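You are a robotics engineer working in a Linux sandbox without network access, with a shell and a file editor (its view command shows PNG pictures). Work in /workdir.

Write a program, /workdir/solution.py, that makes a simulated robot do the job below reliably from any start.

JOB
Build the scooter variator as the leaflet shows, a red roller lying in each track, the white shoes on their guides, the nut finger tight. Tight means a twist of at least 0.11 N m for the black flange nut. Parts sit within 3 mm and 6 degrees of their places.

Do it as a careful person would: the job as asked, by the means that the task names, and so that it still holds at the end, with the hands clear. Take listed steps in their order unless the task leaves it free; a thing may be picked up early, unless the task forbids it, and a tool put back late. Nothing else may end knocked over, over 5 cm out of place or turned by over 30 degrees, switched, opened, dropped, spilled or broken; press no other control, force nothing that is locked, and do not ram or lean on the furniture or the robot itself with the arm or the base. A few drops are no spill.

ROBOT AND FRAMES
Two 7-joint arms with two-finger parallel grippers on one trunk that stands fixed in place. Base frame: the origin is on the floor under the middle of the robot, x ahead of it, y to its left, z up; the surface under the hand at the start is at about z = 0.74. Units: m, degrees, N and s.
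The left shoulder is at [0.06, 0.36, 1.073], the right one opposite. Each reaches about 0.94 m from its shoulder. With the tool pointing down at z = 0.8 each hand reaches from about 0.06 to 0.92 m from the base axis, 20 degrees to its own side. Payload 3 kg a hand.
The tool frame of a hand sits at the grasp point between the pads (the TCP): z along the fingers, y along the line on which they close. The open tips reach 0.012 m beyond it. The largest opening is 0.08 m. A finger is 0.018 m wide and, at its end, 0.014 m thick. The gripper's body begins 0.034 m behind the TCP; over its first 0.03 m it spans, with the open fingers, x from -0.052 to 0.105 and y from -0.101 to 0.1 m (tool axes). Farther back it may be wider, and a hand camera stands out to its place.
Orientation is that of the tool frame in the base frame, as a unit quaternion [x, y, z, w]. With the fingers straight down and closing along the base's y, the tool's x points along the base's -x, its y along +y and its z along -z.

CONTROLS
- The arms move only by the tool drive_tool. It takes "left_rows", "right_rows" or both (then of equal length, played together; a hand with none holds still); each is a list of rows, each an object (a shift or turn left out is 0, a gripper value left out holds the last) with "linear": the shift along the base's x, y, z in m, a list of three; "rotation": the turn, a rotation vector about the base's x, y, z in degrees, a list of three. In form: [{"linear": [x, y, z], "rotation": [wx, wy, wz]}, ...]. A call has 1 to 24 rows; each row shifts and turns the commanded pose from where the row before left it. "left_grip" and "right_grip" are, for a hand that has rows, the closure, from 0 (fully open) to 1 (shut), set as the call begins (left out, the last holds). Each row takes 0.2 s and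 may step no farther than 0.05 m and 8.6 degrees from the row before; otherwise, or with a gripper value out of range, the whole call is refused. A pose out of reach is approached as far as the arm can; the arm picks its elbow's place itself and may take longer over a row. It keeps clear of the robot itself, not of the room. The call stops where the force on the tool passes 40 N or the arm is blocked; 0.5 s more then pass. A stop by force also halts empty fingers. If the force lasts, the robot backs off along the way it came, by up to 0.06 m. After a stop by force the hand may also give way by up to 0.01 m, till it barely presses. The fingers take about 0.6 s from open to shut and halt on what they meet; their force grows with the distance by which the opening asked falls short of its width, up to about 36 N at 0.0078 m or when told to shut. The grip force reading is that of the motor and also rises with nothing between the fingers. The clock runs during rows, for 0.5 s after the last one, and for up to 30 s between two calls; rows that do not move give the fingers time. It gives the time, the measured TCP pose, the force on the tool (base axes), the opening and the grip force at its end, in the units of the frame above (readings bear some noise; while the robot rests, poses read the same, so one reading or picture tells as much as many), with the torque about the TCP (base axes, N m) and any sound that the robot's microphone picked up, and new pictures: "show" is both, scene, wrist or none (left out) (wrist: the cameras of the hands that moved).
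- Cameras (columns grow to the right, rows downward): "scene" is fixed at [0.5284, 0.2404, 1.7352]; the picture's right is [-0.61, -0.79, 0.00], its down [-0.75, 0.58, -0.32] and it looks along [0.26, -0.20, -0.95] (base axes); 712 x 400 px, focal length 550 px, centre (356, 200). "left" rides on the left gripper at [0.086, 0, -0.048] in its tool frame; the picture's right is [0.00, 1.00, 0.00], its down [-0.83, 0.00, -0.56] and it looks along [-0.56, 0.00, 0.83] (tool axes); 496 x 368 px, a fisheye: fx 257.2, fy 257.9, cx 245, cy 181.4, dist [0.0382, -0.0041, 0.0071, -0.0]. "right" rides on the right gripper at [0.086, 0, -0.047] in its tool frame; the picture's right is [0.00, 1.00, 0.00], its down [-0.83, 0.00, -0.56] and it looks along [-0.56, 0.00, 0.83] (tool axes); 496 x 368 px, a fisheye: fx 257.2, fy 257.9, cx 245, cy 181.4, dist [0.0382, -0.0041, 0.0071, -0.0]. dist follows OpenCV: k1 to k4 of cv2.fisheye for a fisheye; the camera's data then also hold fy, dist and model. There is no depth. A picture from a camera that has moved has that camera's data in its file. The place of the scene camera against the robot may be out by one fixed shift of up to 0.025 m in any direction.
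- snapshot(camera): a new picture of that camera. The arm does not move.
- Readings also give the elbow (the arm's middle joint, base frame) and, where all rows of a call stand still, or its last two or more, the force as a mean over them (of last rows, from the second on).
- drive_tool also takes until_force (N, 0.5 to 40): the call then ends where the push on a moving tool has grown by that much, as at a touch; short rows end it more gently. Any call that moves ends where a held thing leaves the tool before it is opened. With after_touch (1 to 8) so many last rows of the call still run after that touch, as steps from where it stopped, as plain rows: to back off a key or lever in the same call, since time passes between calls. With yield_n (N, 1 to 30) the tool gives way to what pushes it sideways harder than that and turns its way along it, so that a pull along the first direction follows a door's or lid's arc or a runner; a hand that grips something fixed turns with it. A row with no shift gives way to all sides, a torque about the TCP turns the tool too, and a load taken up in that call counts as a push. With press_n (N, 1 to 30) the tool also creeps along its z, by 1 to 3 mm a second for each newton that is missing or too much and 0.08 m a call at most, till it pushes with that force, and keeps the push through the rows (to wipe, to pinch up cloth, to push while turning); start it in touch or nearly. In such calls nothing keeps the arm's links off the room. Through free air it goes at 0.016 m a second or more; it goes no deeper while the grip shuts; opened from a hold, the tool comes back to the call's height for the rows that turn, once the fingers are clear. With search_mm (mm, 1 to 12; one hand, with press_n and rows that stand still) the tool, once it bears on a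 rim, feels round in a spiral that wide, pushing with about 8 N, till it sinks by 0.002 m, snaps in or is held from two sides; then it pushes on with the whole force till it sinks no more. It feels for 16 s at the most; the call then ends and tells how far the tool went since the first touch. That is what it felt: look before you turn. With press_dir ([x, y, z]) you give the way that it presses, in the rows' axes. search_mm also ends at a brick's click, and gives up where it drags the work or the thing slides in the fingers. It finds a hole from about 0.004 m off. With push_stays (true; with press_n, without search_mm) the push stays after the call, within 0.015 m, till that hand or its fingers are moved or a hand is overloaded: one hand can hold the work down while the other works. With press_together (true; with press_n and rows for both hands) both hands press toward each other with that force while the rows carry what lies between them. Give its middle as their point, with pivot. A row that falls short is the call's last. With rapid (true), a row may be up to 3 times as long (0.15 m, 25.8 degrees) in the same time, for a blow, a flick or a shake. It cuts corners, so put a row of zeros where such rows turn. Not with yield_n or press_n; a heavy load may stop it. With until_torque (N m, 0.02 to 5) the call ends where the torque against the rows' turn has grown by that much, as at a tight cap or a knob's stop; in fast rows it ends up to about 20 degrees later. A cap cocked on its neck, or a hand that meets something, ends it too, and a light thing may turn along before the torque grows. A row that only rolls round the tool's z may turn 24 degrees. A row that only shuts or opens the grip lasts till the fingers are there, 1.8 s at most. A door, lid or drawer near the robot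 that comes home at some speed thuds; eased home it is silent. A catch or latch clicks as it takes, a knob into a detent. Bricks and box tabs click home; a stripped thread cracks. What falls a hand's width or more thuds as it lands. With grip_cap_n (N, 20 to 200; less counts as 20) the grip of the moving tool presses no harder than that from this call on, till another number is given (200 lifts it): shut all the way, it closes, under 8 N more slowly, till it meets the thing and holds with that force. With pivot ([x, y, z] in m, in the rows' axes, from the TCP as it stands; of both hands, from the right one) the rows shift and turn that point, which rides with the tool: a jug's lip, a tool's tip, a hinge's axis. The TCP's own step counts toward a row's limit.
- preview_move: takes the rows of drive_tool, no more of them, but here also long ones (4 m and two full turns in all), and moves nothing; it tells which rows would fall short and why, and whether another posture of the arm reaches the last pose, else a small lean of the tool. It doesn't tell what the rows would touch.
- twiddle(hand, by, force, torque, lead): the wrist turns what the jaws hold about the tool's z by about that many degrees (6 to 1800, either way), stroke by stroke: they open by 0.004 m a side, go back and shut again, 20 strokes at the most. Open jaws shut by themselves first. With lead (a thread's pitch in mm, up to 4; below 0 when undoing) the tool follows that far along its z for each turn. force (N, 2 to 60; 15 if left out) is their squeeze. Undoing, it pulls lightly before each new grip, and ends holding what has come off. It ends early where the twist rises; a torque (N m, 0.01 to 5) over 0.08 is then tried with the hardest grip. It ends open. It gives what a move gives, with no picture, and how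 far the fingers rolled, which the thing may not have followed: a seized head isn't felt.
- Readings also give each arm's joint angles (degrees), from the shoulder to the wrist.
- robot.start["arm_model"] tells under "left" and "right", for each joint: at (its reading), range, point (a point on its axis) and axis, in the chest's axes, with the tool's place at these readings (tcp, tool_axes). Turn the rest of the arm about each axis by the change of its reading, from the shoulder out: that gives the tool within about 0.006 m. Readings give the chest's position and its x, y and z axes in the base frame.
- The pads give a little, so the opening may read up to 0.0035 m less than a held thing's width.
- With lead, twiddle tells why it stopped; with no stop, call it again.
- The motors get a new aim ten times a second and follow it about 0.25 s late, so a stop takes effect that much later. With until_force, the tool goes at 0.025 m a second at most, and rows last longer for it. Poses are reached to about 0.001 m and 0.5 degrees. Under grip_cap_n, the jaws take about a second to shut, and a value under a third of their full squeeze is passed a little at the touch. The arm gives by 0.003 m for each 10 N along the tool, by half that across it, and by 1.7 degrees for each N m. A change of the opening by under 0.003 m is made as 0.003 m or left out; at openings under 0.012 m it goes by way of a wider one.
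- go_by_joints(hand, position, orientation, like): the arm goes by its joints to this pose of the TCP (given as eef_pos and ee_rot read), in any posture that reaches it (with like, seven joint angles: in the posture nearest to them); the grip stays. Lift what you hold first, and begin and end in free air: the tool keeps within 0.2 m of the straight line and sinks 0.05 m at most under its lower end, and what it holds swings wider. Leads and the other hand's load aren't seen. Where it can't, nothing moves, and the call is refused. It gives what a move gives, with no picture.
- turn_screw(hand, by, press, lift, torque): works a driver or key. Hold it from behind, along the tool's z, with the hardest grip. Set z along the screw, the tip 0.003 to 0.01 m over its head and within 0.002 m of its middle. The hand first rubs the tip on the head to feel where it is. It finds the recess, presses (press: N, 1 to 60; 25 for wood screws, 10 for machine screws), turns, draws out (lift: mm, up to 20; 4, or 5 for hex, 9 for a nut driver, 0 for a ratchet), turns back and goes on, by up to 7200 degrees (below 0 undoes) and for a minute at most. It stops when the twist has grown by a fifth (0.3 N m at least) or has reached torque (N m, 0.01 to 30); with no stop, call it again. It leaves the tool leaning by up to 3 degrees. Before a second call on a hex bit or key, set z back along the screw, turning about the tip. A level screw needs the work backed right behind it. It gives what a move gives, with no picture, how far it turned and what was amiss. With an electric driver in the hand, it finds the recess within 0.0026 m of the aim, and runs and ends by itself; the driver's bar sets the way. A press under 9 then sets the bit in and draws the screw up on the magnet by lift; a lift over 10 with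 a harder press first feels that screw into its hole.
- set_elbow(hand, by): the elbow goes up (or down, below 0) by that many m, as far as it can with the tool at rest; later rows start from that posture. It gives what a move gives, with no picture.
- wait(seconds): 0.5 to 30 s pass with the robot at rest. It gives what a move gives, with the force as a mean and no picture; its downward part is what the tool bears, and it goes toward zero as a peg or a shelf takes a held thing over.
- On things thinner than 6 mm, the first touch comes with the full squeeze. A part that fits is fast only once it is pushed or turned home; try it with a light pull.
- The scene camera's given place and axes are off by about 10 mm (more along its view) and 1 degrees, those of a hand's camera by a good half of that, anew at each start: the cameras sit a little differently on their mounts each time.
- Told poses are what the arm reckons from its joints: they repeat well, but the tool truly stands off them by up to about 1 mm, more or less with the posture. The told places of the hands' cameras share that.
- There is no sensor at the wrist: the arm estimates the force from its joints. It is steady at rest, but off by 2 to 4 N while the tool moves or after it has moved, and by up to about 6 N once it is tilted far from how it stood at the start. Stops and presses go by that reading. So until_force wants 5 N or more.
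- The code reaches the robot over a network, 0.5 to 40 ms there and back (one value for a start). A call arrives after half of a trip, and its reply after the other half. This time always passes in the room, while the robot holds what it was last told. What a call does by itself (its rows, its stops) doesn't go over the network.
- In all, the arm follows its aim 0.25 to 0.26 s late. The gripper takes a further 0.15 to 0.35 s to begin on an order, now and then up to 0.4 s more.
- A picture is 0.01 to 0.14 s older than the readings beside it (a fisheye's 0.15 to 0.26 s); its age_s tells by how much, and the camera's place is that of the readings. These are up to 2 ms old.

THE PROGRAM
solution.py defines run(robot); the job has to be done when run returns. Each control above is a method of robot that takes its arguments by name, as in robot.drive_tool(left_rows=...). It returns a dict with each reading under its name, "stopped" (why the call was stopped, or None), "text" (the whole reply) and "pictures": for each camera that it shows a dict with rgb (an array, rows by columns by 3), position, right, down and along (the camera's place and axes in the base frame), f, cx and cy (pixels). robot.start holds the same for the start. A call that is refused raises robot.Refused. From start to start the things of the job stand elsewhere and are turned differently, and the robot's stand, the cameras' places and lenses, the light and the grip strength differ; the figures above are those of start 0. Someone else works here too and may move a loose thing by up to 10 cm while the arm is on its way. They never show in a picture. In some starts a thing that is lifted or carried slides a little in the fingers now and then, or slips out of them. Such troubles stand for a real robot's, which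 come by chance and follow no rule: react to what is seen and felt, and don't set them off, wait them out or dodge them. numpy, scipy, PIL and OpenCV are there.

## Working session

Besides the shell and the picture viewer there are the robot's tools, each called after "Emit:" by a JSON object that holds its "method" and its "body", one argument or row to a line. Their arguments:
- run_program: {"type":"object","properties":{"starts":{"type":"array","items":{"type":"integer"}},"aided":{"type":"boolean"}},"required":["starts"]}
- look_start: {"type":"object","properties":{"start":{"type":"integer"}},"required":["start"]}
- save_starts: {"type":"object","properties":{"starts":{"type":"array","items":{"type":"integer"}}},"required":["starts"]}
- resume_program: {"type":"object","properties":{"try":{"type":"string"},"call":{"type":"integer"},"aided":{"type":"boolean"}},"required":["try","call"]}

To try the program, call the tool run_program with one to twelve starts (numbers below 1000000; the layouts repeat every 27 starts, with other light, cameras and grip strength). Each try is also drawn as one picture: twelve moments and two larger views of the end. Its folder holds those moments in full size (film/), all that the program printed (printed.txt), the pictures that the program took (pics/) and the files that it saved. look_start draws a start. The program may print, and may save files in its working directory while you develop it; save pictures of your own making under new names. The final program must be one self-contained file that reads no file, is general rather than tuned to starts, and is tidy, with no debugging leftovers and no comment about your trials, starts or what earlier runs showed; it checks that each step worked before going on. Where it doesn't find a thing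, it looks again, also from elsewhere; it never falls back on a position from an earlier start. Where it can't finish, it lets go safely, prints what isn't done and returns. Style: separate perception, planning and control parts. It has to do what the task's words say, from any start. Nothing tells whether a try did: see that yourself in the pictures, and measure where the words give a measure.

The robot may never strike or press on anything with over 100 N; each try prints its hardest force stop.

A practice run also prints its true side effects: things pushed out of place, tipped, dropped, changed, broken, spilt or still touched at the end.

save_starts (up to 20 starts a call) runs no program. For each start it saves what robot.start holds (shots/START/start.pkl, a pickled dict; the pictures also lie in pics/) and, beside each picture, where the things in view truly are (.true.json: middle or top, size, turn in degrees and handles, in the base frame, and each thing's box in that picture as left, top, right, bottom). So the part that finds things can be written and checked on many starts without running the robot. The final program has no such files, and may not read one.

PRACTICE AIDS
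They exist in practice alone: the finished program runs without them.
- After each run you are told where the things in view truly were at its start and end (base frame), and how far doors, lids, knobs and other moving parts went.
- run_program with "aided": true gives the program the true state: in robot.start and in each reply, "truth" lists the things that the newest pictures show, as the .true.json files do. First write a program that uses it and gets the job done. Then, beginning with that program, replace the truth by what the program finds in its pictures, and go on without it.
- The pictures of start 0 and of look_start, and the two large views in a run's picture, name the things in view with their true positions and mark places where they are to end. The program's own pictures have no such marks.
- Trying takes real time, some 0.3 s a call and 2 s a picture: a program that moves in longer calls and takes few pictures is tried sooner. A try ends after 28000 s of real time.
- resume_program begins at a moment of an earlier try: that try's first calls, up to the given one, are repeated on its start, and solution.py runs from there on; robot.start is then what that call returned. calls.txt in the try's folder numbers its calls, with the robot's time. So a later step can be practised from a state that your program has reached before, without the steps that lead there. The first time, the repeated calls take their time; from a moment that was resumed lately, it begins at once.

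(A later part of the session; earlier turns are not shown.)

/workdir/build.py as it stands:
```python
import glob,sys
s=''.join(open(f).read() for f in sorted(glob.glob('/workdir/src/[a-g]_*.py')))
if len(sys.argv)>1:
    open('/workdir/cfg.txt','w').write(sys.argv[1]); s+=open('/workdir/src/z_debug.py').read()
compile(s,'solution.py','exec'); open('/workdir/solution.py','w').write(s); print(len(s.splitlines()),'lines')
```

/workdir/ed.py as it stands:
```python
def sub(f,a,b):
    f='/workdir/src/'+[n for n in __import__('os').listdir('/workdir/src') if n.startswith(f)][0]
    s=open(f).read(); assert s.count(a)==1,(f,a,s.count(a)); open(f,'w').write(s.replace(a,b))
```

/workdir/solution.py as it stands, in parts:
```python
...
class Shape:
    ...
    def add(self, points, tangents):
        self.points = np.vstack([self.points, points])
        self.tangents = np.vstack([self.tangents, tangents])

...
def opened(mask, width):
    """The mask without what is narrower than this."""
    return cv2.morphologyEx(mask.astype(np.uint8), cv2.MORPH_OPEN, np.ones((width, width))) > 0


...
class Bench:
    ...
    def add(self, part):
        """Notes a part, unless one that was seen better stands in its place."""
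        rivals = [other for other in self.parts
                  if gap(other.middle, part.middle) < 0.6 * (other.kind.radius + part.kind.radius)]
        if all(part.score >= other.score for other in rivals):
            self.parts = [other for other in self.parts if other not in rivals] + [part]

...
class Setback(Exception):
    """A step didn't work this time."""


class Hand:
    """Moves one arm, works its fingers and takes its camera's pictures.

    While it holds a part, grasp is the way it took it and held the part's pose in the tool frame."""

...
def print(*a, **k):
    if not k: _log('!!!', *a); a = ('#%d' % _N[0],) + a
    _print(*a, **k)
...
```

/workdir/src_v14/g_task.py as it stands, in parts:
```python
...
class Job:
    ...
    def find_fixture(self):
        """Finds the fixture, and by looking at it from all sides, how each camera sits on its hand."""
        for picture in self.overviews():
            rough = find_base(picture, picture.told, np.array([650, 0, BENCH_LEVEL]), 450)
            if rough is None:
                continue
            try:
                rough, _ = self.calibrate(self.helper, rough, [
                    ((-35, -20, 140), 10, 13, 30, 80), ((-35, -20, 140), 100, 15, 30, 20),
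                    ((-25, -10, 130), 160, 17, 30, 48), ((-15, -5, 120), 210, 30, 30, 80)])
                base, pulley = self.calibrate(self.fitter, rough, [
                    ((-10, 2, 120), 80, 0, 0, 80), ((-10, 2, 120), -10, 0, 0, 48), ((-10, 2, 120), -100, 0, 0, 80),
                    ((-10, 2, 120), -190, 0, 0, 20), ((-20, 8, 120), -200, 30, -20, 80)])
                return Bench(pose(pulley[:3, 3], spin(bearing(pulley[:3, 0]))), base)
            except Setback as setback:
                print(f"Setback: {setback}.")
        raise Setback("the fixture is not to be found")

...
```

```bash
cd /workdir; cat src/d_parts.py
```

```text
# ======================================================================================
# Perception: loose parts
# ======================================================================================

FAIR_MATCH, SEAT_MATCH, SURE_MATCH, CLEAR_MATCH, PLAIN_MATCH = 0.42, 0.5, 0.55, 0.62, 0.72
TINTS = ("none", "hand", "wood", "blue", "gold", "red", "grey")
LEANING = -1


def chroma(image):
    """Logarithms of red and of blue over green, which hardly change with the light."""
    logs = np.log(cv2.GaussianBlur(image, (0, 0), 0.8) + 8)
    return logs[..., [0, 2]] - logs[..., [1]]


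def wood_chroma(shots, fixture):
    """The bench's colour as this camera shows it, taken from a ring round the fixture."""
    ring = apply(fixture, [radius * heading(yaw) for radius in (105, 115, 125) for yaw in range(0, 360, 4)])
    samples = []
    for shot in shots:
        columns, rows = np.rint(shot.pixels(ring[shot.sees(ring)])).astype(int).T
        samples.append(chroma(shot.image)[rows, columns])
    samples = np.vstack(samples)
    return np.median(samples[samples[:, 0] - samples[:, 1] > 0.25], 0)


@functools.lru_cache(maxsize=4)
def tints(shot):
    """Masks of the colour classes in a shot."""
    red, blue = np.moveaxis(chroma(shot.image) - shot.wood, -1, 0)
    return {"red": red > 0.3, "gold": (red + 0.3 * blue < -0.08) & (blue < 0.03) | (blue < -0.22) & (red < 0.15),
            "grey": (blue > 0.16) & (red < 0.02) & (red > -0.5) & ~is_blue(shot.image),
            "wood": (np.abs(red + 0.3 * blue) < 0.06) & (np.abs(blue) < 0.15)}


def silhouette(shot, points, grow=0):
    """Mask of the convex outline of these points."""
    mask = np.zeros(shot.rgb.shape[:2], np.uint8)
    hull = cv2.convexHull(np.rint(np.clip(shot.pixels(points), -2000, 2000)).astype(np.int32))
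    cv2.fillConvexPoly(mask, hull, 1)
    if grow:
        cv2.polylines(mask, [hull], True, 1, 2 * grow)
    return mask > 0


def solids(bodies):
    """(corner points, colour class) of all that makes up these posed shapes, lowest first."""
    found = [(apply(frame, points), tint) for shape, frame in bodies for points, tint in shape.solids]
    return sorted(found, key=lambda solid: (solid[1] == "hand", solid[0][:, 2].max()))


@functools.lru_cache(maxsize=4)
def foreseen(shot):
    """For each colour class, the mask of where known things show it."""
    labels = np.zeros(shot.rgb.shape[:2], int)
    for points, tint in solids(shot.blockers):
        if shot.inside(shot.pixels(points), -40).any():
            labels[silhouette(shot, points, 2)] = TINTS.index(tint)
    return {tint: labels == k for k, tint in enumerate(TINTS)}


def opened(mask, width):
    """The mask without what is narrower than this."""
    return cv2.morphologyEx(mask.astype(np.uint8), cv2.MORPH_OPEN, np.ones((width, width))) > 0


def changes(shot, before, distance=160):
    """Mask of where a shot differs from an earlier one from about the same place, in more than its shading."""
    new, old = (np.log(cv2.GaussianBlur(picture.image, (0, 0), 0.8) + 15) for picture in (shot, before))
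    rays = shot.rays(np.indices(new.shape[1::-1]).T)
    source = before.pixels(apply(shot.camera, distance * rays)).astype(np.float32)
    old = cv2.remap(old, source[..., 0], source[..., 1], cv2.INTER_LINEAR, borderMode=cv2.BORDER_REPLICATE)
    shading = cv2.medianBlur(np.clip(128 + 100 * (new - old).mean(-1), 0, 255).astype(np.uint8), 121)
    new -= (shading[..., None] - 128.0) / 100
    beyond = np.maximum(new - cv2.dilate(old, np.ones((3, 3))), cv2.erode(old, np.ones((3, 3))) - new).max(-1)
    return opened(~opened(beyond <= 0.12, 5), 4)


def patches(mask):
    """(middle pixel, mask) of each patch in a mask, largest first."""
    count, labels, stats, centres = cv2.connectedComponentsWithStats(opened(mask, 2).astype(np.uint8))
    for label in sorted(range(1, count), key=lambda label: -stats[label, cv2.CC_STAT_AREA]):
        if stats[label, cv2.CC_STAT_AREA] >= 15:
            yield centres[label], labels == label


def triangulate(shots, pixel, mask, heights):
    """The point at a pixel of the first shot, at the height at which the second shows a patch of a mask there."""
    places = np.array([shots[0].on_plane(pixel, height * UP) for height in heights])
    misses = [np.linalg.norm(shots[1].pixels(places) - middle, axis=1) / patch.sum() ** 0.5
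              for middle, patch in patches(mask)]
    return places[np.min(misses + [np.full(len(places), 1.0)], 0).argmin()]


class Part:
    """A part at rest: its pose, which of its kind's rests that is (or LEANING), and how well it was seen.
    A stray is one that has fallen on or against the fixture."""

    def __init__(self, kind, frame, rest=0, score=1.0, stray=False):
        self.kind, self.pose, self.rest, self.score, self.stray = kind, frame, rest, score, stray

    @property
    def middle(self):
        return apply(self.pose, self.kind.middle)

    @property
    def points(self):
        return apply(self.pose, self.kind.shape.points)

    @property
    def anchor(self):
        """The point at which its colour shows. A standing sleeve mirrors the bench but for its top."""
        return self.middle + (21 * UP if self.kind is SLEEVE and self.rest == 0 else 0)


def showing(shot, part):
    """(rows, columns) of pixels in which a part would show, and what share of it that is."""
    rows, columns = np.nonzero(silhouette(shot, part.points))
    rows, columns = rows[::1 + len(rows) // 600], columns[::1 + len(rows) // 600]
    toward = (shot.camera[:3, 3] - part.middle) / np.linalg.norm(shot.camera[:3, 3] - part.middle)
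    front = part.middle + 0.6 * np.max((part.points - part.middle) @ toward) * toward
    seen = shot.sees(shot.on_plane(np.c_[columns, rows], front, toward), part.kind.shape)
    return (rows[seen], columns[seen]), seen.sum() / max(len(seen), 40)


def colour_fits(shot, part):
    """Whether the picture has the part's colour where it would show."""
    masks, (pixels, share) = tints(shot), showing(shot, part)
    if share < 0.5:
        return False
    around = masks["wood"] & ~silhouette(shot, part.points) & foreseen(shot)["none"]
    close = around & silhouette(shot, part.points, 12)
    if around.any():
        red, _, blue = (shot.image[pixels] / np.median(shot.image[close if close.sum() > 30 else around], 0)).T
        if part.kind is SHOE and np.percentile(blue, 90) < 1.7:
            return False
        if part.kind is NUT and np.any(np.percentile(red, (15, 85)) > (0.6, 1.15)):
            return False
    if part.kind is PLATE:
        return np.mean(~masks["wood"][pixels]) > 0.6 and np.mean(masks["gold"][pixels]) > 0.2
    return np.mean(masks[part.kind.tint][pixels]) > (0.08 if part.kind is SLEEVE else 0.3)


def stands_free(shot, part):
    """Whether bare wood shows round the part, so that it is no piece of something unknown and larger."""
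    ring = silhouette(shot, part.points, 6) & ~silhouette(shot, part.points, 2) & foreseen(shot)["none"]
    return np.sum(tints(shot)["wood"] & ring) >= 0.55 * ring.sum() - 10


def agreement(shots, shape, frame, span=0):
    return np.mean([shot.match(shape, frame, span)[0] or 0.0 for shot in shots])


def best_match(shots, shape, frames, span=0):
    return max(frames, key=lambda frame: agreement(shots, shape, frame, span))


def best_turn(shots, frame, yaws):
    """The plate's pose, turned by the one of these angles that suits its notches and its ramps best."""
    return max((frame @ pose(rotation=spin(yaw)) for yaw in yaws),
               key=lambda turned: agreement(shots, PLATE.shape, turned) + agreement(shots, RAMPS, turned) / 2)


def settle(shots, part):
    """The part refitted to the shots, as it lies: free to slide and turn on its level, or to lean."""
    shots, shape, frame = [shot.for_kind(part.kind) for shot in shots], part.kind.shape, part.pose
    if part.rest != LEANING:
        freedom = [4, 4, 0.2, FIXED, FIXED, 6 if part.kind.rests[part.rest][1] else FIXED]
    elif len(shots) == 1:
        freedom = [4, 4, 1, 6, 6, 6]
    else:
        freedom, ray = [4, 4, 4, 6, 6, 6], shots[-1].camera[:3, 3] - part.middle
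        frame = best_match(shots[:1], shape, [shifted(frame, step * ray / ray[2]) for step in range(-14, 15, 2)], 1)
    for reaches in ((16, 12, 8), (6, 4)) if part.kind is PLATE and part.rest == LEANING else ():
        frame = refine(shots, shape, frame, pose(apply(frame, part.kind.middle)), freedom, reaches)
        frame = best_turn(shots, frame, range(0, 120, 2))
    frame = refine(shots, shape, frame, pose(apply(frame, part.kind.middle)), freedom)
    return Part(part.kind, frame, part.rest, agreement(shots, shape, frame, int(len(shots) > 2)))


def attitudes(kind, rest):
    """Poses of a part that lies this way on a level through the origin, or leans with its middle there."""
    if rest == LEANING:
        angles, step, skip = (range(4, 75, 10), 15, 14) if kind is PLATE else ((12, 24, 38), 60, 2)
        leans = [pose(rotation=turn(angle * heading(yaw))) for angle in angles for yaw in range(0, 360, step)]
        level = [frame for k in range(len(kind.rests)) for frame in attitudes(kind, k)[::skip]]
        frames = [lean @ frame for frame in level for lean in leans]
        return [shifted(frame, -apply(frame, kind.middle)) for frame in frames]
    frame, symmetry = kind.rests[rest]
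    return [pose(rotation=spin(yaw)) @ frame for yaw in np.arange(0, symmetry or 1, min(12, 200 / kind.radius))]


def readings(shots, pixel, kind, rest, level):
    """The parts of this kind, lying this way on a level, that would explain the last shot round a pixel."""
    shot, guesses = shots[-1], []
    for frame in attitudes(kind, rest):
        anchor = Part(kind, frame, rest).anchor
        guesses.append(shifted(frame, shot.on_plane(pixel, anchor + level * UP) - anchor))
    span = int(shot.sharpness(guesses[0][:3, 3]) * (20 if kind is PLATE or kind is SLEEVE and rest else 11)) + 2
    frames = [frame for score, frame in scan(shot.for_kind(kind), kind.shape, guesses, span, kind.middle)
              if score > (0.1 if rest == LEANING else 0.25)]
    if len(shots) > 2:
        frames = sorted(frames[:40], key=lambda frame: -agreement(shots, kind.shape, frame, 4))
    for frame in frames[:8 if rest == LEANING else 3]:
        part = settle(shots, Part(kind, frame, rest))
        if part.score > FAIR_MATCH and colour_fits(shot, part):
            part.score -= 0.15 * (kind.tint == "grey" and not stands_free(shot, part))
            yield part


def in_hand(shot, kind, expected, lifted):
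    """The pose of a held part in the tool frame, and how well it fits.

    One picture hardly tells depth. Before the part is lifted its height is known, which tells how far
    it sits toward the camera; afterwards, what changes is put down to sliding along the fingers."""
    shots = [shot.for_kind(kind)]
    axes, start = shot.hand @ pose((0, 0, 7)), shot.hand @ expected
    score = functools.partial(agreement, shots, kind.shape)
    fresh, steady = [0.8, 0.25, 0.1, 0.3, 0.5, 0.7], [0.15, 0.25, 0.15, 0.3, 0.3, 0.7]
    sliding = [0.3, 0.25, 2, 0.4, 3, 0.7]

    def best_of(slides, freedom):
        tried = [axes @ pose((x, 0, z), turn((0, swivel, 0))) @ invert(axes) @ start for x, z, swivel in slides]
        fits = [refine(shots, kind.shape, frame, axes, freedom) for frame in sorted(tried, key=score)[-3:]]
        return max(fits, key=lambda frame: score(frame) - 0.01 * np.linalg.norm(frame[:3, 3] - start[:3, 3]))

    if not lifted:
        best = best_of(lattice(np.arange(-3, 3.1, 0.5), [0], [0]), fresh)
    else:
        best = refine(shots, kind.shape, start, axes, steady)
        if score(best) < PLAIN_MATCH:
            slid = best_of(lattice((-2, 0, 2), np.arange(-4, 10.1, 0.5), range(-24, 25, 4)), sliding)
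            best = slid if score(slid) > score(best) + 0.1 else best
    if kind is PLATE:
        best = refine(shots, kind.shape, best_turn(shots, best, range(-15, 16)), axes, steady)
    return invert(shot.hand) @ best, score(best)


def on_shaft(shots, fixture):
    """The nut as far as it has come down the shaft. It takes a slanting shot to tell that."""
    tried = [fixture @ pose((0, 0, z), spin(yaw)) for z in np.arange(67, SHAFT_TOP + 2) for yaw in range(0, 60, 6)]
    frame = best_match(shots, NUT.shape, tried, 1)
    frame = refine(shots, NUT.shape, frame, frame, [0.2, 0.2, 1.5, FIXED, FIXED, 5])
    return Part(NUT, frame, score=min(agreement([shot], NUT.shape, frame) for shot in shots))


def red_overlap(shot, part):
    """How well the red in a shot fills a roller's outline without spilling over it; None if it is hidden."""
    pixels, share = showing(shot, part)
    red, outline = tints(shot)["red"], silhouette(shot, part.points, 2)
    spill = red & silhouette(shot, part.points, 9) & ~outline & ~foreseen(shot)["red"]
    return np.mean(red[pixels]) - 4 * spill.sum() / outline.sum() if share > 0.6 else None


def hub_is_filled(shot, sleeve):
    """Whether a shot from above shows the sleeve's bright top, where an empty hub has a dark gap."""
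    def brightness(radius, z):
        ring = apply(sleeve.pose, [radius * heading(yaw) + z * UP for yaw in range(0, 360, 5)])
        columns, rows = np.rint(shot.pixels(ring)).astype(int).T
        return np.median(shot.image[rows, columns].mean(-1))

    return brightness(10, 20.6) > 0.7 * brightness(15, 12.1)


def on_seat(shots, kind, frame):
    """The part that should be at this pose, or has stuck on its way there, refitted to the shots;
    the first is the steepest. A roller that lies askew on its track can look right from one side."""
    if kind is not ROLLER:
        frame = best_match(shots, kind.shape, [shifted(frame, rise * UP) for rise in range(-1, 13)])
    if kind is PLATE:
        frame = best_turn(shots, frame, range(-6, 7))
    axes, freedom = pose(apply(frame, kind.middle)), [0.6, 0.6, 0.6, 0.7, 0.7, 2]
    part = Part(kind, refine([shot.for_kind(kind) for shot in shots], kind.shape, frame, axes, freedom))
    scores = [red_overlap(shot, part) if kind is ROLLER else shot.match(kind.shape, part.pose)[0] for shot in shots]
    part.score = (min if kind is ROLLER else np.mean)([score for score in scores if score is not None] or [0.0])
    part.score *= kind is not SLEEVE or hub_is_filled(shots[0], part)
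    return part


def rack_under(shot, pixel, level):
    """The pose of the rack on which the roller at this pixel lies, or None."""
    spot = shot.on_plane(pixel, (level + RACK_TOP + 9) * UP) - (RACK_TOP + 9) * UP
    tried = [pose(spot + along * heading(yaw), spin(yaw)) for yaw in range(0, 180, 3) for along in range(-60, 61, 15)]
    fits = [refine([shot], RACK, frame, frame, [3, 3, FIXED, FIXED, FIXED, 2])
            for _, frame in scan(shot, RACK, tried, int(11 * shot.sharpness(spot)), RACK_TOP * UP)[:4]]
    fits = [frame for frame in fits if agreement([shot], RACK, frame) > 0.3]
    return best_match([shot], RACK, fits) if fits else None


# ======================================================================================
# Perception: the bench
# ======================================================================================


class Bench:
    """What is known of the bench: the fixture, the racks, the bare wood, the loose parts and the filled
    seats. upset holds the kinds of which a part may have fallen or been knocked."""

    STEP, HALF, LEAN = 2.0, 540.0, 1.9

    def __init__(self, fixture, base):
        self.fixture, self.base, self.level = fixture, base, fixture[2, 3]
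        self.shape = fixture_shape(bearing((invert(fixture) @ base)[:3, 0]))
        self.racks, self.parts, self.seated, self.upset = [], [], [], set()
        ticks = np.arange(-self.HALF, self.HALF + self.STEP, self.STEP)
        self.cells = fixture[:3, 3] + np.stack(np.meshgrid(ticks, ticks, [0], indexing="ij"), -1)[:, :, 0]
        self.seen, self.wood = np.zeros((2, len(ticks), len(ticks)), bool)

    def cell(self, points):
        index = np.rint((np.asarray(points)[..., :2] - self.cells[0, 0, :2]) / self.STEP).astype(int)
        return tuple(np.moveaxis(np.clip(index, 0, len(self.cells) - 1), -1, 0))

    def distances(self, point):
        return np.hypot(self.cells[:, :1, 0] - point[0], self.cells[:1, :, 1] - point[1])

    def spread(self, values, by):
        """Per cell, the largest of the values within this distance."""
        size, form = 2 * round(by / self.STEP) + 1, cv2.MORPH_ELLIPSE if by < 16 else cv2.MORPH_RECT
        return cv2.dilate(values, cv2.getStructuringElement(form, (size, size)))

    def is_on_fixture(self, point, margin=0):
        return np.abs(apply(invert(self.base), point)[:2]).max() < BASE_HALF + margin

    def may_lie_there(self, part):
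        """Whether a part is beside the fixture, or may have fallen onto its base."""
        on_base = part.middle[2] < self.level + BASE_TOP + 25 and gap(part.middle, self.fixture[:3, 3]) > 50
        return not self.is_on_fixture(part.middle) or on_base and part.kind in self.upset and part.score > SEAT_MATCH

    def hides(self, points, eye):
        """Which of these points the fixture hides from an eye."""
        return self.shape.hides(apply(invert(self.fixture), points), apply(invert(self.fixture), eye))

    def of_kind(self, kind):
        return [part for part in self.parts if part.kind is kind]

    def loose_kinds(self, tint):
        """The kinds of this colour of which not all parts are seated."""
        seated = [seat.kind for seat in self.seated]
        return [kind for kind in KINDS if kind.tint == tint and seated.count(kind) < kind.count]

    def bodies(self):
        """(shape, pose) of all that stays in its place."""
        return ([(self.shape, self.fixture)] + [(RACK, frame) for frame in self.racks]
                + [(seat.kind.shape, self.fixture @ seat.pose) for seat in self.seated])

    def relief(self, bodies):
        """Per cell, the height of these posed shapes over the bench."""
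        heights = np.zeros(self.wood.shape, np.float32)
        for points, _ in solids(bodies):
            corners = np.rint(16 * (points[:, 1::-1] - self.cells[0, 0, 1::-1]) / self.STEP).astype(np.int32)
            cv2.fillConvexPoly(heights, cv2.convexHull(corners), points[:, 2].max() - self.level, shift=4)
        return heights

    def top(self):
        """The cells of the bench top: those within the outline of all the wood seen."""
        mask = np.zeros(self.wood.shape, np.uint8)
        if self.wood.any():
            cv2.fillConvexPoly(mask, cv2.convexHull(cv2.findNonZero(self.wood.astype(np.uint8))), 1)
        return mask > 0

    def inland(self, radius):
        """Per cell, how far it lies within the bare wood; a hole that a part of this radius explains counts as wood."""
        def distance_from(mask):
            return cv2.distanceTransform((~mask).astype(np.uint8), cv2.DIST_L2, 5) * self.STEP

        beyond = distance_from(self.wood | (self.relief(self.bodies()) > 0)) > radius + 16
        beyond[[0, -1]] = beyond[:, [0, -1]] = True
        return np.maximum(distance_from(beyond) - radius - 16, 0)

    def under(self, part):
        """The cells that a part hides, or may hide in a slanting view."""
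        return self.top() & (self.distances(part.middle) < part.kind.radius + 20)

    def heights(self, without=None):
        """Per cell, the height over the bench of the known things, and that of the unknown ones.
        Whatever stands behind the bare wood is taken for a leaflet that leans back."""
        loose = [(part.kind.shape, part.pose) for part in self.parts if part is not without]
        known = self.relief(self.bodies() + loose)
        explained = (self.spread(known, 20) > 0) | (without is not None and self.under(without))
        foreign = opened(self.seen & self.top() & ~self.wood & ~explained, 11)
        back = np.where(self.wood | (known > 0), self.cells[..., 0], -np.inf).max(0)
        back = np.where(back > self.fixture[0, 3] + BASE_HALF, back, np.inf)
        back = sliding_window_view(np.pad(back, 2, "edge"), 5).min(-1)
        behind = self.cells[..., 0] - back
        return known, np.where(behind > 0, 8 + self.LEAN * behind, 35.0 * foreign).astype(np.float32)

    def take(self, part):
        """Notes that a part has been lifted off."""
        self.parts.remove(part)
        self.wood |= self.under(part) & (self.cells[..., 0] < part.middle[0] + part.kind.radius)

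    def add(self, part):
        """Notes a part, unless one that was seen better stands in its place."""
        rivals = [other for other in self.parts
                  if gap(other.middle, part.middle) < 0.6 * (other.kind.radius + part.kind.radius)]
        if all(part.score >= other.score for other in rivals):
            self.parts = [other for other in self.parts if other not in rivals] + [part]

    def supports(self, shot, pixel, height):
        """The levels on which something can lie that shows at this pixel, at a height over its support."""
        relief = self.relief(self.bodies())
        return [self.level + top for top in (0, RACK_TOP, BASE_TOP, WALL_TOP, RIM_TOP, PLATE_TOP) if np.any(
            abs(relief[self.distances(shot.on_plane(pixel, (self.level + top + height) * UP)) < 8] - top) < 0.5)]

    def identify(self, shots, pixel, kinds, middles=()):
        """The part that best explains the last shot round a pixel, and agrees with the others; or None.
        Unless its kind has been upset, a part counts as tipped over only where that fits far better.
        For a stray, which may well lean, middles are the heights at which its middle is to be tried."""
        found, floor = [(FAIR_MATCH, None)], self.level + self.relief(self.bodies())

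        def consider(kind, rest, doubt):
            height = Part(kind, attitudes(kind, max(rest, 0))[0], rest).anchor[2]
            levels = self.supports(shots[-1], pixel, height)
            for level in levels if rest != LEANING else middles or [level + min(height, 12) + 3 for level in levels]:
                found.extend((part.score - doubt + 0.02 * (level > self.level), part)
                             for part in readings(shots, pixel, kind, rest, level)
                             if np.mean(part.points[:, 2] < floor[self.cell(part.points)] - 3) < 0.12)

        def best():
            return max(found, key=lambda item: item[0])

        for kind in kinds:
            consider(kind, 0, 0)
        for kind in kinds:
            for rest in range(1, len(kind.rests)) if best()[0] < PLAIN_MATCH or kind in self.upset else ():
                consider(kind, rest, 0.02 if kind in self.upset else 0.2)
        is_close = shots[-1].sharpness(shots[-1].on_plane(pixel, self.level * UP)) > 1
        for kind in kinds:
            if middles or best()[0] < CLEAR_MATCH and kind in self.upset and is_close:
                consider(kind, LEANING, 0.06 if middles else 0.12)
        return best()[1]

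    def find_racks(self, shot):
        for pixel, _ in patches(tints(shot)["red"]):
            place = shot.on_plane(pixel, (self.level + RACK_TOP + 9) * UP)
            cell = self.cell(place)
            if shot.sharpness(place) > 0.6 and self.inland(20)[cell] > 10 and not self.relief(self.bodies())[cell]:
                self.racks += [frame for frame in [rack_under(shot, pixel, self.level)] if frame is not None]

    def map_wood(self, shot):
        pixels = shot.pixels(self.cells)
        rays = self.cells - shot.camera[:3, 3]
        fresh = shot.inside(pixels, 3) & (-rays[..., 2] > 0.4 * np.linalg.norm(rays, axis=-1))
        columns, rows = np.rint(pixels[fresh]).astype(int).T
        bare, free = np.zeros_like(fresh), foreseen(shot)["none"] | foreseen(shot)["wood"]
        bare[fresh] = (tints(shot)["wood"] & free)[rows, columns]
        fresh[fresh] = free[rows, columns]
        count, labels, stats, _ = cv2.connectedComponentsWithStats(opened(bare, 6).astype(np.uint8))
        self.wood |= (labels > 0) & (stats[labels, cv2.CC_STAT_AREA] > (90 / self.STEP) ** 2)
        self.seen |= fresh

    def observe(self, shot):
        """Takes in a shot: maps the wood, forgets the parts that are gone and looks for new ones."""
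        self.map_wood(shot)
        hidden = foreseen(shot)["hand"].copy()
        for part in sorted(self.parts, key=lambda part: np.linalg.norm(part.middle - shot.camera[:3, 3])):
            outline = silhouette(shot, part.points)
            in_view = showing(shot, part)[1] > 0.9 and (outline & hidden).sum() < 0.1 * outline.sum()
            if in_view and shot.sharpness(part.middle) > 0.6 and not (part.stray or colour_fits(shot, part)):
                self.parts.remove(part)
            elif part.score > CLEAR_MATCH:
                hidden |= silhouette(shot, part.points, 3)
        for tint in ("gold", "red", "grey"):
            kinds, left = self.loose_kinds(tint), tints(shot)[tint] & (foreseen(shot)["none"] | foreseen(shot)["wood"])
            if self.upset.intersection(kinds):
                left |= opened(tints(shot)[tint] & (left | foreseen(shot)["blue"]), 6)
            hidden |= self._search(shot, left & ~hidden, kinds)

    def compare(self, shots, earlier, kind):
        """Notes the strays of this kind that have come since the earlier shots.
        The first shot is from above, the second from the side."""
        self.parts = [part for part in self.parts if not part.stray]
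        known = self.parts + [Part(kind, self.fixture @ seat.pose) for seat in self.seated if seat.kind is kind]
        shots, masks = [shot.among(self.bodies()) for shot in shots], []
        for shot, before in zip(shots, earlier):
            explained = [foreseen(shot)["hand"], foreseen(shot)["none"] & tints(shot)["wood"]]
            explained += [silhouette(shot, part.points, 3) for part in known]
            suspect = changes(shot, before) if kind.tint == "grey" else tints(shot)[kind.tint]
            masks.append(suspect & ~np.any(explained, 0))
        for pixel, patch in patches(masks[0]):
            place = triangulate(shots, pixel, masks[1], self.level + np.arange(4, 100))
            area = patch.sum() / shots[0].sharpness(place) ** 2
            if self.is_on_fixture(place, kind.radius) and area > 0.3 * kind.radius ** 2:
                masked = [shot.within(mask) for shot, mask in zip(shots, masks)]
                part = self.identify(masked[::-1], pixel, [kind], [place[2] - 4, place[2] + 4])
                if part is not None:
                    part.stray = True
                    self.add(part)

    def _search(self, shot, left, kinds):
        """Notes the parts that the patches of a mask belong to; returns the mask of these parts."""
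        taken, inland = np.zeros_like(left), self.inland(max([kind.radius for kind in kinds] + [0]))
        for pixel, patch in patches(left):
            place = shot.on_plane(pixel, (self.level + 10) * UP)
            area = np.sum(patch & ~taken) / shot.sharpness(place) ** 2
            likely = [kind for kind in kinds if 0.3 < area / kind.radius ** 2 < 10]
            if not likely or shot.sharpness(place) < 0.6 or inland[self.cell(place)] == 0:
                continue
            part = self.identify([shot], pixel, likely)
            if part and inland[self.cell(part.middle)] > 5 and self.may_lie_there(part):
                self.add(part)
                taken |= silhouette(shot, part.points, 3)
                if np.sum(patch & taken) >= 15:
                    taken |= self._search(shot, patch & ~taken, kinds)
        return taken
```

```bash
cd /workdir; python - <<'E'
from ed import sub
sub('f','''    """A step didn't work this time."""

''','''    """A step didn't work this time."""


# A picture in which nothing fits can also end in an error of the numerical routines.
SETBACKS = Setback, ValueError, IndexError, cv2.error

''')
s=open('src/g_task.py').read(); print(s.count('except Setback as setback')); open('src/g_task.py','w').write(s.replace('except Setback as setback','except SETBACKS as setback'))
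E
python build.py; python -m pyflakes solution.py 2>&1 | head; awk 'length>120{print FILENAME": "FNR}' solution.py; grep -n -E "open\(|pickle|truth|print\(" solution.py; python - <<'E'
import ast,re,collections
src=open('/workdir/solution.py').read(); t=ast.parse(src)
words=collections.Counter(re.findall(r'[A-Za-z_][A-Za-z_0-9]*',src))
names=set()
for n in ast.walk(t):
    if isinstance(n,(ast.FunctionDef,ast.ClassDef)): names.add(n.name)
    if isinstance(n,ast.Name) and isinstance(n.ctx,ast.Store): names.add(n.id)
    if isinstance(n,ast.Attribute) and isinstance(n.ctx,ast.Store): names.add(n.attr)
print([n for n in names if words[n]<2])
# unused locals / args
for f in ast.walk(t):
    if isinstance(f,ast.FunctionDef):
        st={n.id for n in ast.walk(f) if isinstance(n,ast.Name) and isinstance(n.ctx,ast.Store)}|{a.arg for a in f.args.args}
        ld={n.id for n in ast.walk(f) if isinstance(n,ast.Name) and isinstance(n.ctx,ast.Load)}
        u=st-ld-{'_','self'}
        if u: print(f.name,u)
E
grep -n "#" solution.py | grep -v "====" 
```

```text
4
2388 lines
python3.13: No module named pyflakes
2006:                print(f"Setback: {setback}.")
2360:                print(f"Setback: {setback}.")
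2370:                print(f"Setback: {setback}.")
2378:            print("The variator is built and its nut is tight.")
2382:            print(f"Giving up, as {setback}. Not done: {', '.join(left)}, tightening the nut.")
[]
map_wood {'count'}
17:# Geometry
174:# Models of the fixture, the parts and the fingers
403:# Perception: cameras and the fitting of shapes to pictures
618:# Perception: the fixture and the calibration of the hand cameras
695:# Perception: loose parts
984:# Perception: the bench
1201:# Planning: reach, clearance, grasps and ways
1743:# Control: one hand
1751:# A picture in which nothing fits can also end in an error of the numerical routines.
1899:# The job
1922:    # ---- getting about ----
1948:    # ---- looking ----
2072:    # ---- taking up and setting down ----
2161:    # ---- fitting ----
2282:    # ---- checking ----
2309:    # ---- the whole ----
```

```bash
cd /workdir; python - <<'E'
from ed import sub
sub('d','''        count, labels, stats, _ = cv2.connectedComponentsWithStats(opened(bare, 6)''','''        _, labels, stats, _ = cv2.connectedComponentsWithStats(opened(bare, 6)''')
E
python build.py; rm -rf src_v15; cp -r src src_v15; cp solution.py final_v15.py; python -c "
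import importlib.util as u
s=u.spec_from_file_location('s','/workdir/solution.py'); m=u.module_from_spec(s); s.loader.exec_module(m); print(m.run, m.SETBACKS)"
```

```text
2388 lines
<function run at 0x7f0dc555e700> (<class 's.Setback'>, <class 'ValueError'>, <class 'IndexError'>, <class 'cv2.error'>)
```

Emit:
{"method": "run_program", "body": {
  "starts": [14,15,16,17,18,19]
}}

```text
start 14: the program ran to its end; ended at 1008 s after 424 calls; force stops 0; side effects: none; picture: runs/064_start14/film.png
truly, at the start (base frame, m): pulley sleeve middle [0.686, -0.044, 0.761], turned -108.0 degrees; ramp plate middle [0.843, -0.092, 0.747], turned -88.0 degrees; red roller weight middle [0.755, 0.38, 0.757], turned -90.0 degrees; red roller weight middle [0.755, 0.33, 0.757], turned -90.0 degrees; red roller weight middle [0.755, 0.28, 0.757], turned -90.0 degrees; red roller weight middle [0.853, 0.38, 0.757], turned -90.0 degrees; red roller weight middle [0.859, 0.33, 0.757], turned -90.0 degrees; red roller weight middle [0.855, 0.28, 0.757], turned -90.0 degrees; white guide shoe middle [0.76, -0.133, 0.749], turned -10.0 degrees; white guide shoe middle [0.678, -0.254, 0.749], turned 13.0 degrees; white guide shoe middle [0.883, -0.204, 0.749], turned -26.0 degrees; black flange nut middle [0.834, -0.24, 0.746], turned -107.0 degrees
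truly, at the end (base frame, m): ramp plate middle [0.785, 0.06, 0.801], turned 29.0 degrees; white guide shoe middle [0.825, 0.06, 0.799], turned 0.0 degrees; white guide shoe middle [0.765, 0.026, 0.799], turned -120.0 degrees; white guide shoe middle [0.766, 0.095, 0.799], turned 120.0 degrees; black flange nut middle [0.785, 0.06, 0.815], turned 63.0 degrees; black damper rubber middle [0.685, -0.492, 0.754], turned -90.0 degrees; black damper rubber middle [0.685, -0.577, 0.754], turned -90.0 degrees; black damper rubber middle [0.81, -0.492, 0.754], turned -90.0 degrees; black damper rubber middle [0.81, -0.577, 0.754], turned -90.0 degrees
Setback: the roller slipped out of the fingers.
The variator is built and its nut is tight.

start 15: the program ran to its end; ended at 890 s after 387 calls; force stops 0; side effects: none; picture: runs/064_start15/film.png
truly, at the start (base frame, m): pulley sleeve middle [0.774, -0.063, 0.761], turned -79.0 degrees; ramp plate middle [0.875, -0.093, 0.747], turned -102.0 degrees; red roller weight middle [0.752, 0.38, 0.757], turned -90.0 degrees; red roller weight middle [0.755, 0.33, 0.757], turned -90.0 degrees; red roller weight middle [0.755, 0.28, 0.757], turned -90.0 degrees; red roller weight middle [0.855, 0.38, 0.757], turned -90.0 degrees; red roller weight middle [0.855, 0.33, 0.757], turned -90.0 degrees; red roller weight middle [0.855, 0.28, 0.757], turned -90.0 degrees; white guide shoe middle [0.8, -0.212, 0.749], turned 20.0 degrees; white guide shoe middle [0.8, -0.267, 0.749], turned 31.0 degrees; white guide shoe middle [0.638, -0.224, 0.749], turned -9.0 degrees; black flange nut middle [0.913, -0.197, 0.746], turned -110.0 degrees; black damper rubber middle [0.685, -0.492, 0.754], turned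 -90.0 degrees
truly, at the end (base frame, m): ramp plate middle [0.785, 0.06, 0.801], turned 30.0 degrees; red roller weight middle [0.762, 0.047, 0.778], turned 30.0 degrees; white guide shoe middle [0.765, 0.026, 0.799], turned -121.0 degrees; white guide shoe middle [0.766, 0.095, 0.799], turned 120.0 degrees; white guide shoe middle [0.825, 0.06, 0.799], turned 0.0 degrees; black flange nut middle [0.785, 0.06, 0.815], turned 2.0 degrees; black damper rubber middle [0.685, -0.492, 0.754], turned -90.0 degrees; black damper rubber middle [0.685, -0.577, 0.754], turned -90.0 degrees; black damper rubber middle [0.81, -0.492, 0.754], turned -90.0 degrees; black damper rubber middle [0.81, -0.577, 0.754], turned -90.0 degrees
The variator is built and its nut is tight.

start 16: the program ran to its end; ended at 907 s after 383 calls; force stops 0; side effects: none; picture: runs/064_start16/film.png
truly, at the start (base frame, m): pulley sleeve middle [0.669, -0.007, 0.761], turned -51.0 degrees; ramp plate middle [0.843, -0.124, 0.747], turned -77.0 degrees; red roller weight middle [0.761, 0.398, 0.758], turned 93.0 degrees; red roller weight middle [0.755, 0.352, 0.757], turned -94.0 degrees; red roller weight middle [0.758, 0.306, 0.757], turned -82.0 degrees; red roller weight middle [0.855, 0.38, 0.757], turned -90.0 degrees; red roller weight middle [0.855, 0.33, 0.757], turned -90.0 degrees; red roller weight middle [0.855, 0.28, 0.757], turned -90.0 degrees; white guide shoe middle [0.691, -0.093, 0.749], turned -34.0 degrees; white guide shoe middle [0.814, -0.225, 0.749], turned 21.0 degrees; white guide shoe middle [0.686, -0.191, 0.749], turned 33.0 degrees; black flange nut middle [0.883, -0.27, 0.746], turned -51.0 degrees
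truly, at the end (base frame, m): ramp plate middle [0.785, 0.06, 0.801], turned 29.0 degrees; red roller weight middle [0.762, 0.047, 0.778], turned 30.0 degrees; white guide shoe middle [0.825, 0.06, 0.799], turned -1.0 degrees; white guide shoe middle [0.766, 0.095, 0.799], turned 120.0 degrees; white guide shoe middle [0.765, 0.026, 0.799], turned -121.0 degrees; black flange nut middle [0.785, 0.06, 0.815], turned 120.0 degrees; black damper rubber middle [0.685, -0.492, 0.754], turned -90.0 degrees; black damper rubber middle [0.685, -0.577, 0.754], turned -90.0 degrees; black damper rubber middle [0.81, -0.492, 0.754], turned -90.0 degrees; black damper rubber middle [0.81, -0.577, 0.754], turned -90.0 degrees
The variator is built and its nut is tight.

start 17: the program ran to its end; ended at 863 s after 371 calls; force stops 0; side effects: none; picture: runs/064_start17/film.png
truly, at the start (base frame, m): pulley sleeve middle [0.628, -0.009, 0.761], turned -83.0 degrees; ramp plate middle [0.869, -0.077, 0.747], turned -78.0 degrees; red roller weight middle [0.747, 0.351, 0.757], turned -89.0 degrees; red roller weight middle [0.757, 0.33, 0.757], turned -90.0 degrees; red roller weight middle [0.755, 0.28, 0.757], turned -90.0 degrees; red roller weight middle [0.855, 0.38, 0.757], turned -90.0 degrees; red roller weight middle [0.855, 0.33, 0.757], turned -90.0 degrees; red roller weight middle [0.85, 0.28, 0.757], turned -90.0 degrees; white guide shoe middle [0.663, -0.061, 0.749], turned -31.0 degrees; white guide shoe middle [0.748, -0.197, 0.749], turned -2.0 degrees; white guide shoe middle [0.627, -0.186, 0.749], turned 19.0 degrees; black flange nut middle [0.842, -0.193, 0.746], turned -102.0 degrees
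truly, at the end (base frame, m): ramp plate middle [0.785, 0.06, 0.801], turned 29.0 degrees; white guide shoe middle [0.766, 0.094, 0.799], turned 120.0 degrees; white guide shoe middle [0.765, 0.026, 0.799], turned -120.0 degrees; white guide shoe middle [0.825, 0.06, 0.799], turned 0.0 degrees; black flange nut middle [0.785, 0.06, 0.815], turned 61.0 degrees; black damper rubber middle [0.685, -0.492, 0.754], turned -90.0 degrees; black damper rubber middle [0.685, -0.577, 0.754], turned -90.0 degrees; black damper rubber middle [0.81, -0.492, 0.754], turned -90.0 degrees; black damper rubber middle [0.81, -0.577, 0.754], turned -90.0 degrees
The variator is built and its nut is tight.

start 18: the program ran to its end; ended at 875 s after 384 calls; force stops 0; side effects: none; picture: runs/064_start18/film.png
truly, at the start (base frame, m): pulley sleeve middle [0.808, -0.065, 0.761], turned -64.0 degrees; ramp plate middle [0.867, -0.174, 0.747], turned -82.0 degrees; red roller weight middle [0.755, 0.38, 0.757], turned -90.0 degrees; red roller weight middle [0.755, 0.33, 0.757], turned -90.0 degrees; red roller weight middle [0.762, 0.303, 0.757], turned -90.0 degrees; red roller weight middle [0.859, 0.38, 0.757], turned -90.0 degrees; red roller weight middle [0.855, 0.33, 0.757], turned -90.0 degrees; red roller weight middle [0.855, 0.28, 0.757], turned -90.0 degrees; white guide shoe middle [0.67, -0.075, 0.749], turned 13.0 degrees; white guide shoe middle [0.677, -0.146, 0.749], turned -20.0 degrees; white guide shoe middle [0.77, -0.198, 0.749], turned 7.0 degrees; black flange nut middle [0.836, -0.295, 0.746], turned -104.0 degrees
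truly, at the end (base frame, m): ramp plate middle [0.785, 0.06, 0.801], turned -91.0 degrees; red roller weight middle [0.762, 0.047, 0.778], turned 30.0 degrees; white guide shoe middle [0.825, 0.06, 0.799], turned -1.0 degrees; white guide shoe middle [0.766, 0.095, 0.799], turned 120.0 degrees; white guide shoe middle [0.765, 0.026, 0.799], turned -120.0 degrees; black flange nut middle [0.785, 0.06, 0.815], turned 2.0 degrees; black damper rubber middle [0.685, -0.492, 0.754], turned -90.0 degrees; black damper rubber middle [0.685, -0.577, 0.754], turned -90.0 degrees; black damper rubber middle [0.81, -0.492, 0.754], turned -90.0 degrees; black damper rubber middle [0.81, -0.577, 0.754], turned -90.0 degrees
The variator is built and its nut is tight.

start 19: the program ran to its end; ended at 841 s after 374 calls; force stops 0; side effects: none; picture: runs/064_start19/film.png
truly, at the start (base frame, m): pulley sleeve middle [0.716, -0.058, 0.761], turned -113.0 degrees; ramp plate middle [0.849, -0.078, 0.747], turned -89.0 degrees; red roller weight middle [0.754, 0.356, 0.757], turned -88.0 degrees; red roller weight middle [0.755, 0.33, 0.757], turned -90.0 degrees; red roller weight middle [0.755, 0.28, 0.757], turned -90.0 degrees; red roller weight middle [0.855, 0.38, 0.757], turned -90.0 degrees; red roller weight middle [0.852, 0.33, 0.757], turned -90.0 degrees; red roller weight middle [0.855, 0.28, 0.757], turned -90.0 degrees; white guide shoe middle [0.757, -0.05, 0.749], turned -22.0 degrees; white guide shoe middle [0.732, -0.123, 0.749], turned -3.0 degrees; white guide shoe middle [0.657, -0.134, 0.749], turned -31.0 degrees; black flange nut middle [0.928, -0.215, 0.746], turned -84.0 degrees; black damper rubber middle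 [0.685, -0.492, 0.754], turned -90.0 degrees
truly, at the end (base frame, m): ramp plate middle [0.785, 0.06, 0.801], turned 29.0 degrees; red roller weight middle [0.762, 0.047, 0.778], turned 30.0 degrees; white guide shoe middle [0.766, 0.095, 0.799], turned 120.0 degrees; white guide shoe middle [0.765, 0.026, 0.799], turned -121.0 degrees; white guide shoe middle [0.825, 0.06, 0.799], turned -1.0 degrees; black flange nut middle [0.785, 0.06, 0.815], turned 59.0 degrees; black damper rubber middle [0.685, -0.492, 0.754], turned -90.0 degrees; black damper rubber middle [0.685, -0.577, 0.754], turned -90.0 degrees; black damper rubber middle [0.81, -0.492, 0.754], turned -90.0 degrees; black damper rubber middle [0.81, -0.577, 0.754], turned -90.0 degrees
The variator is built and its nut is tight.
```

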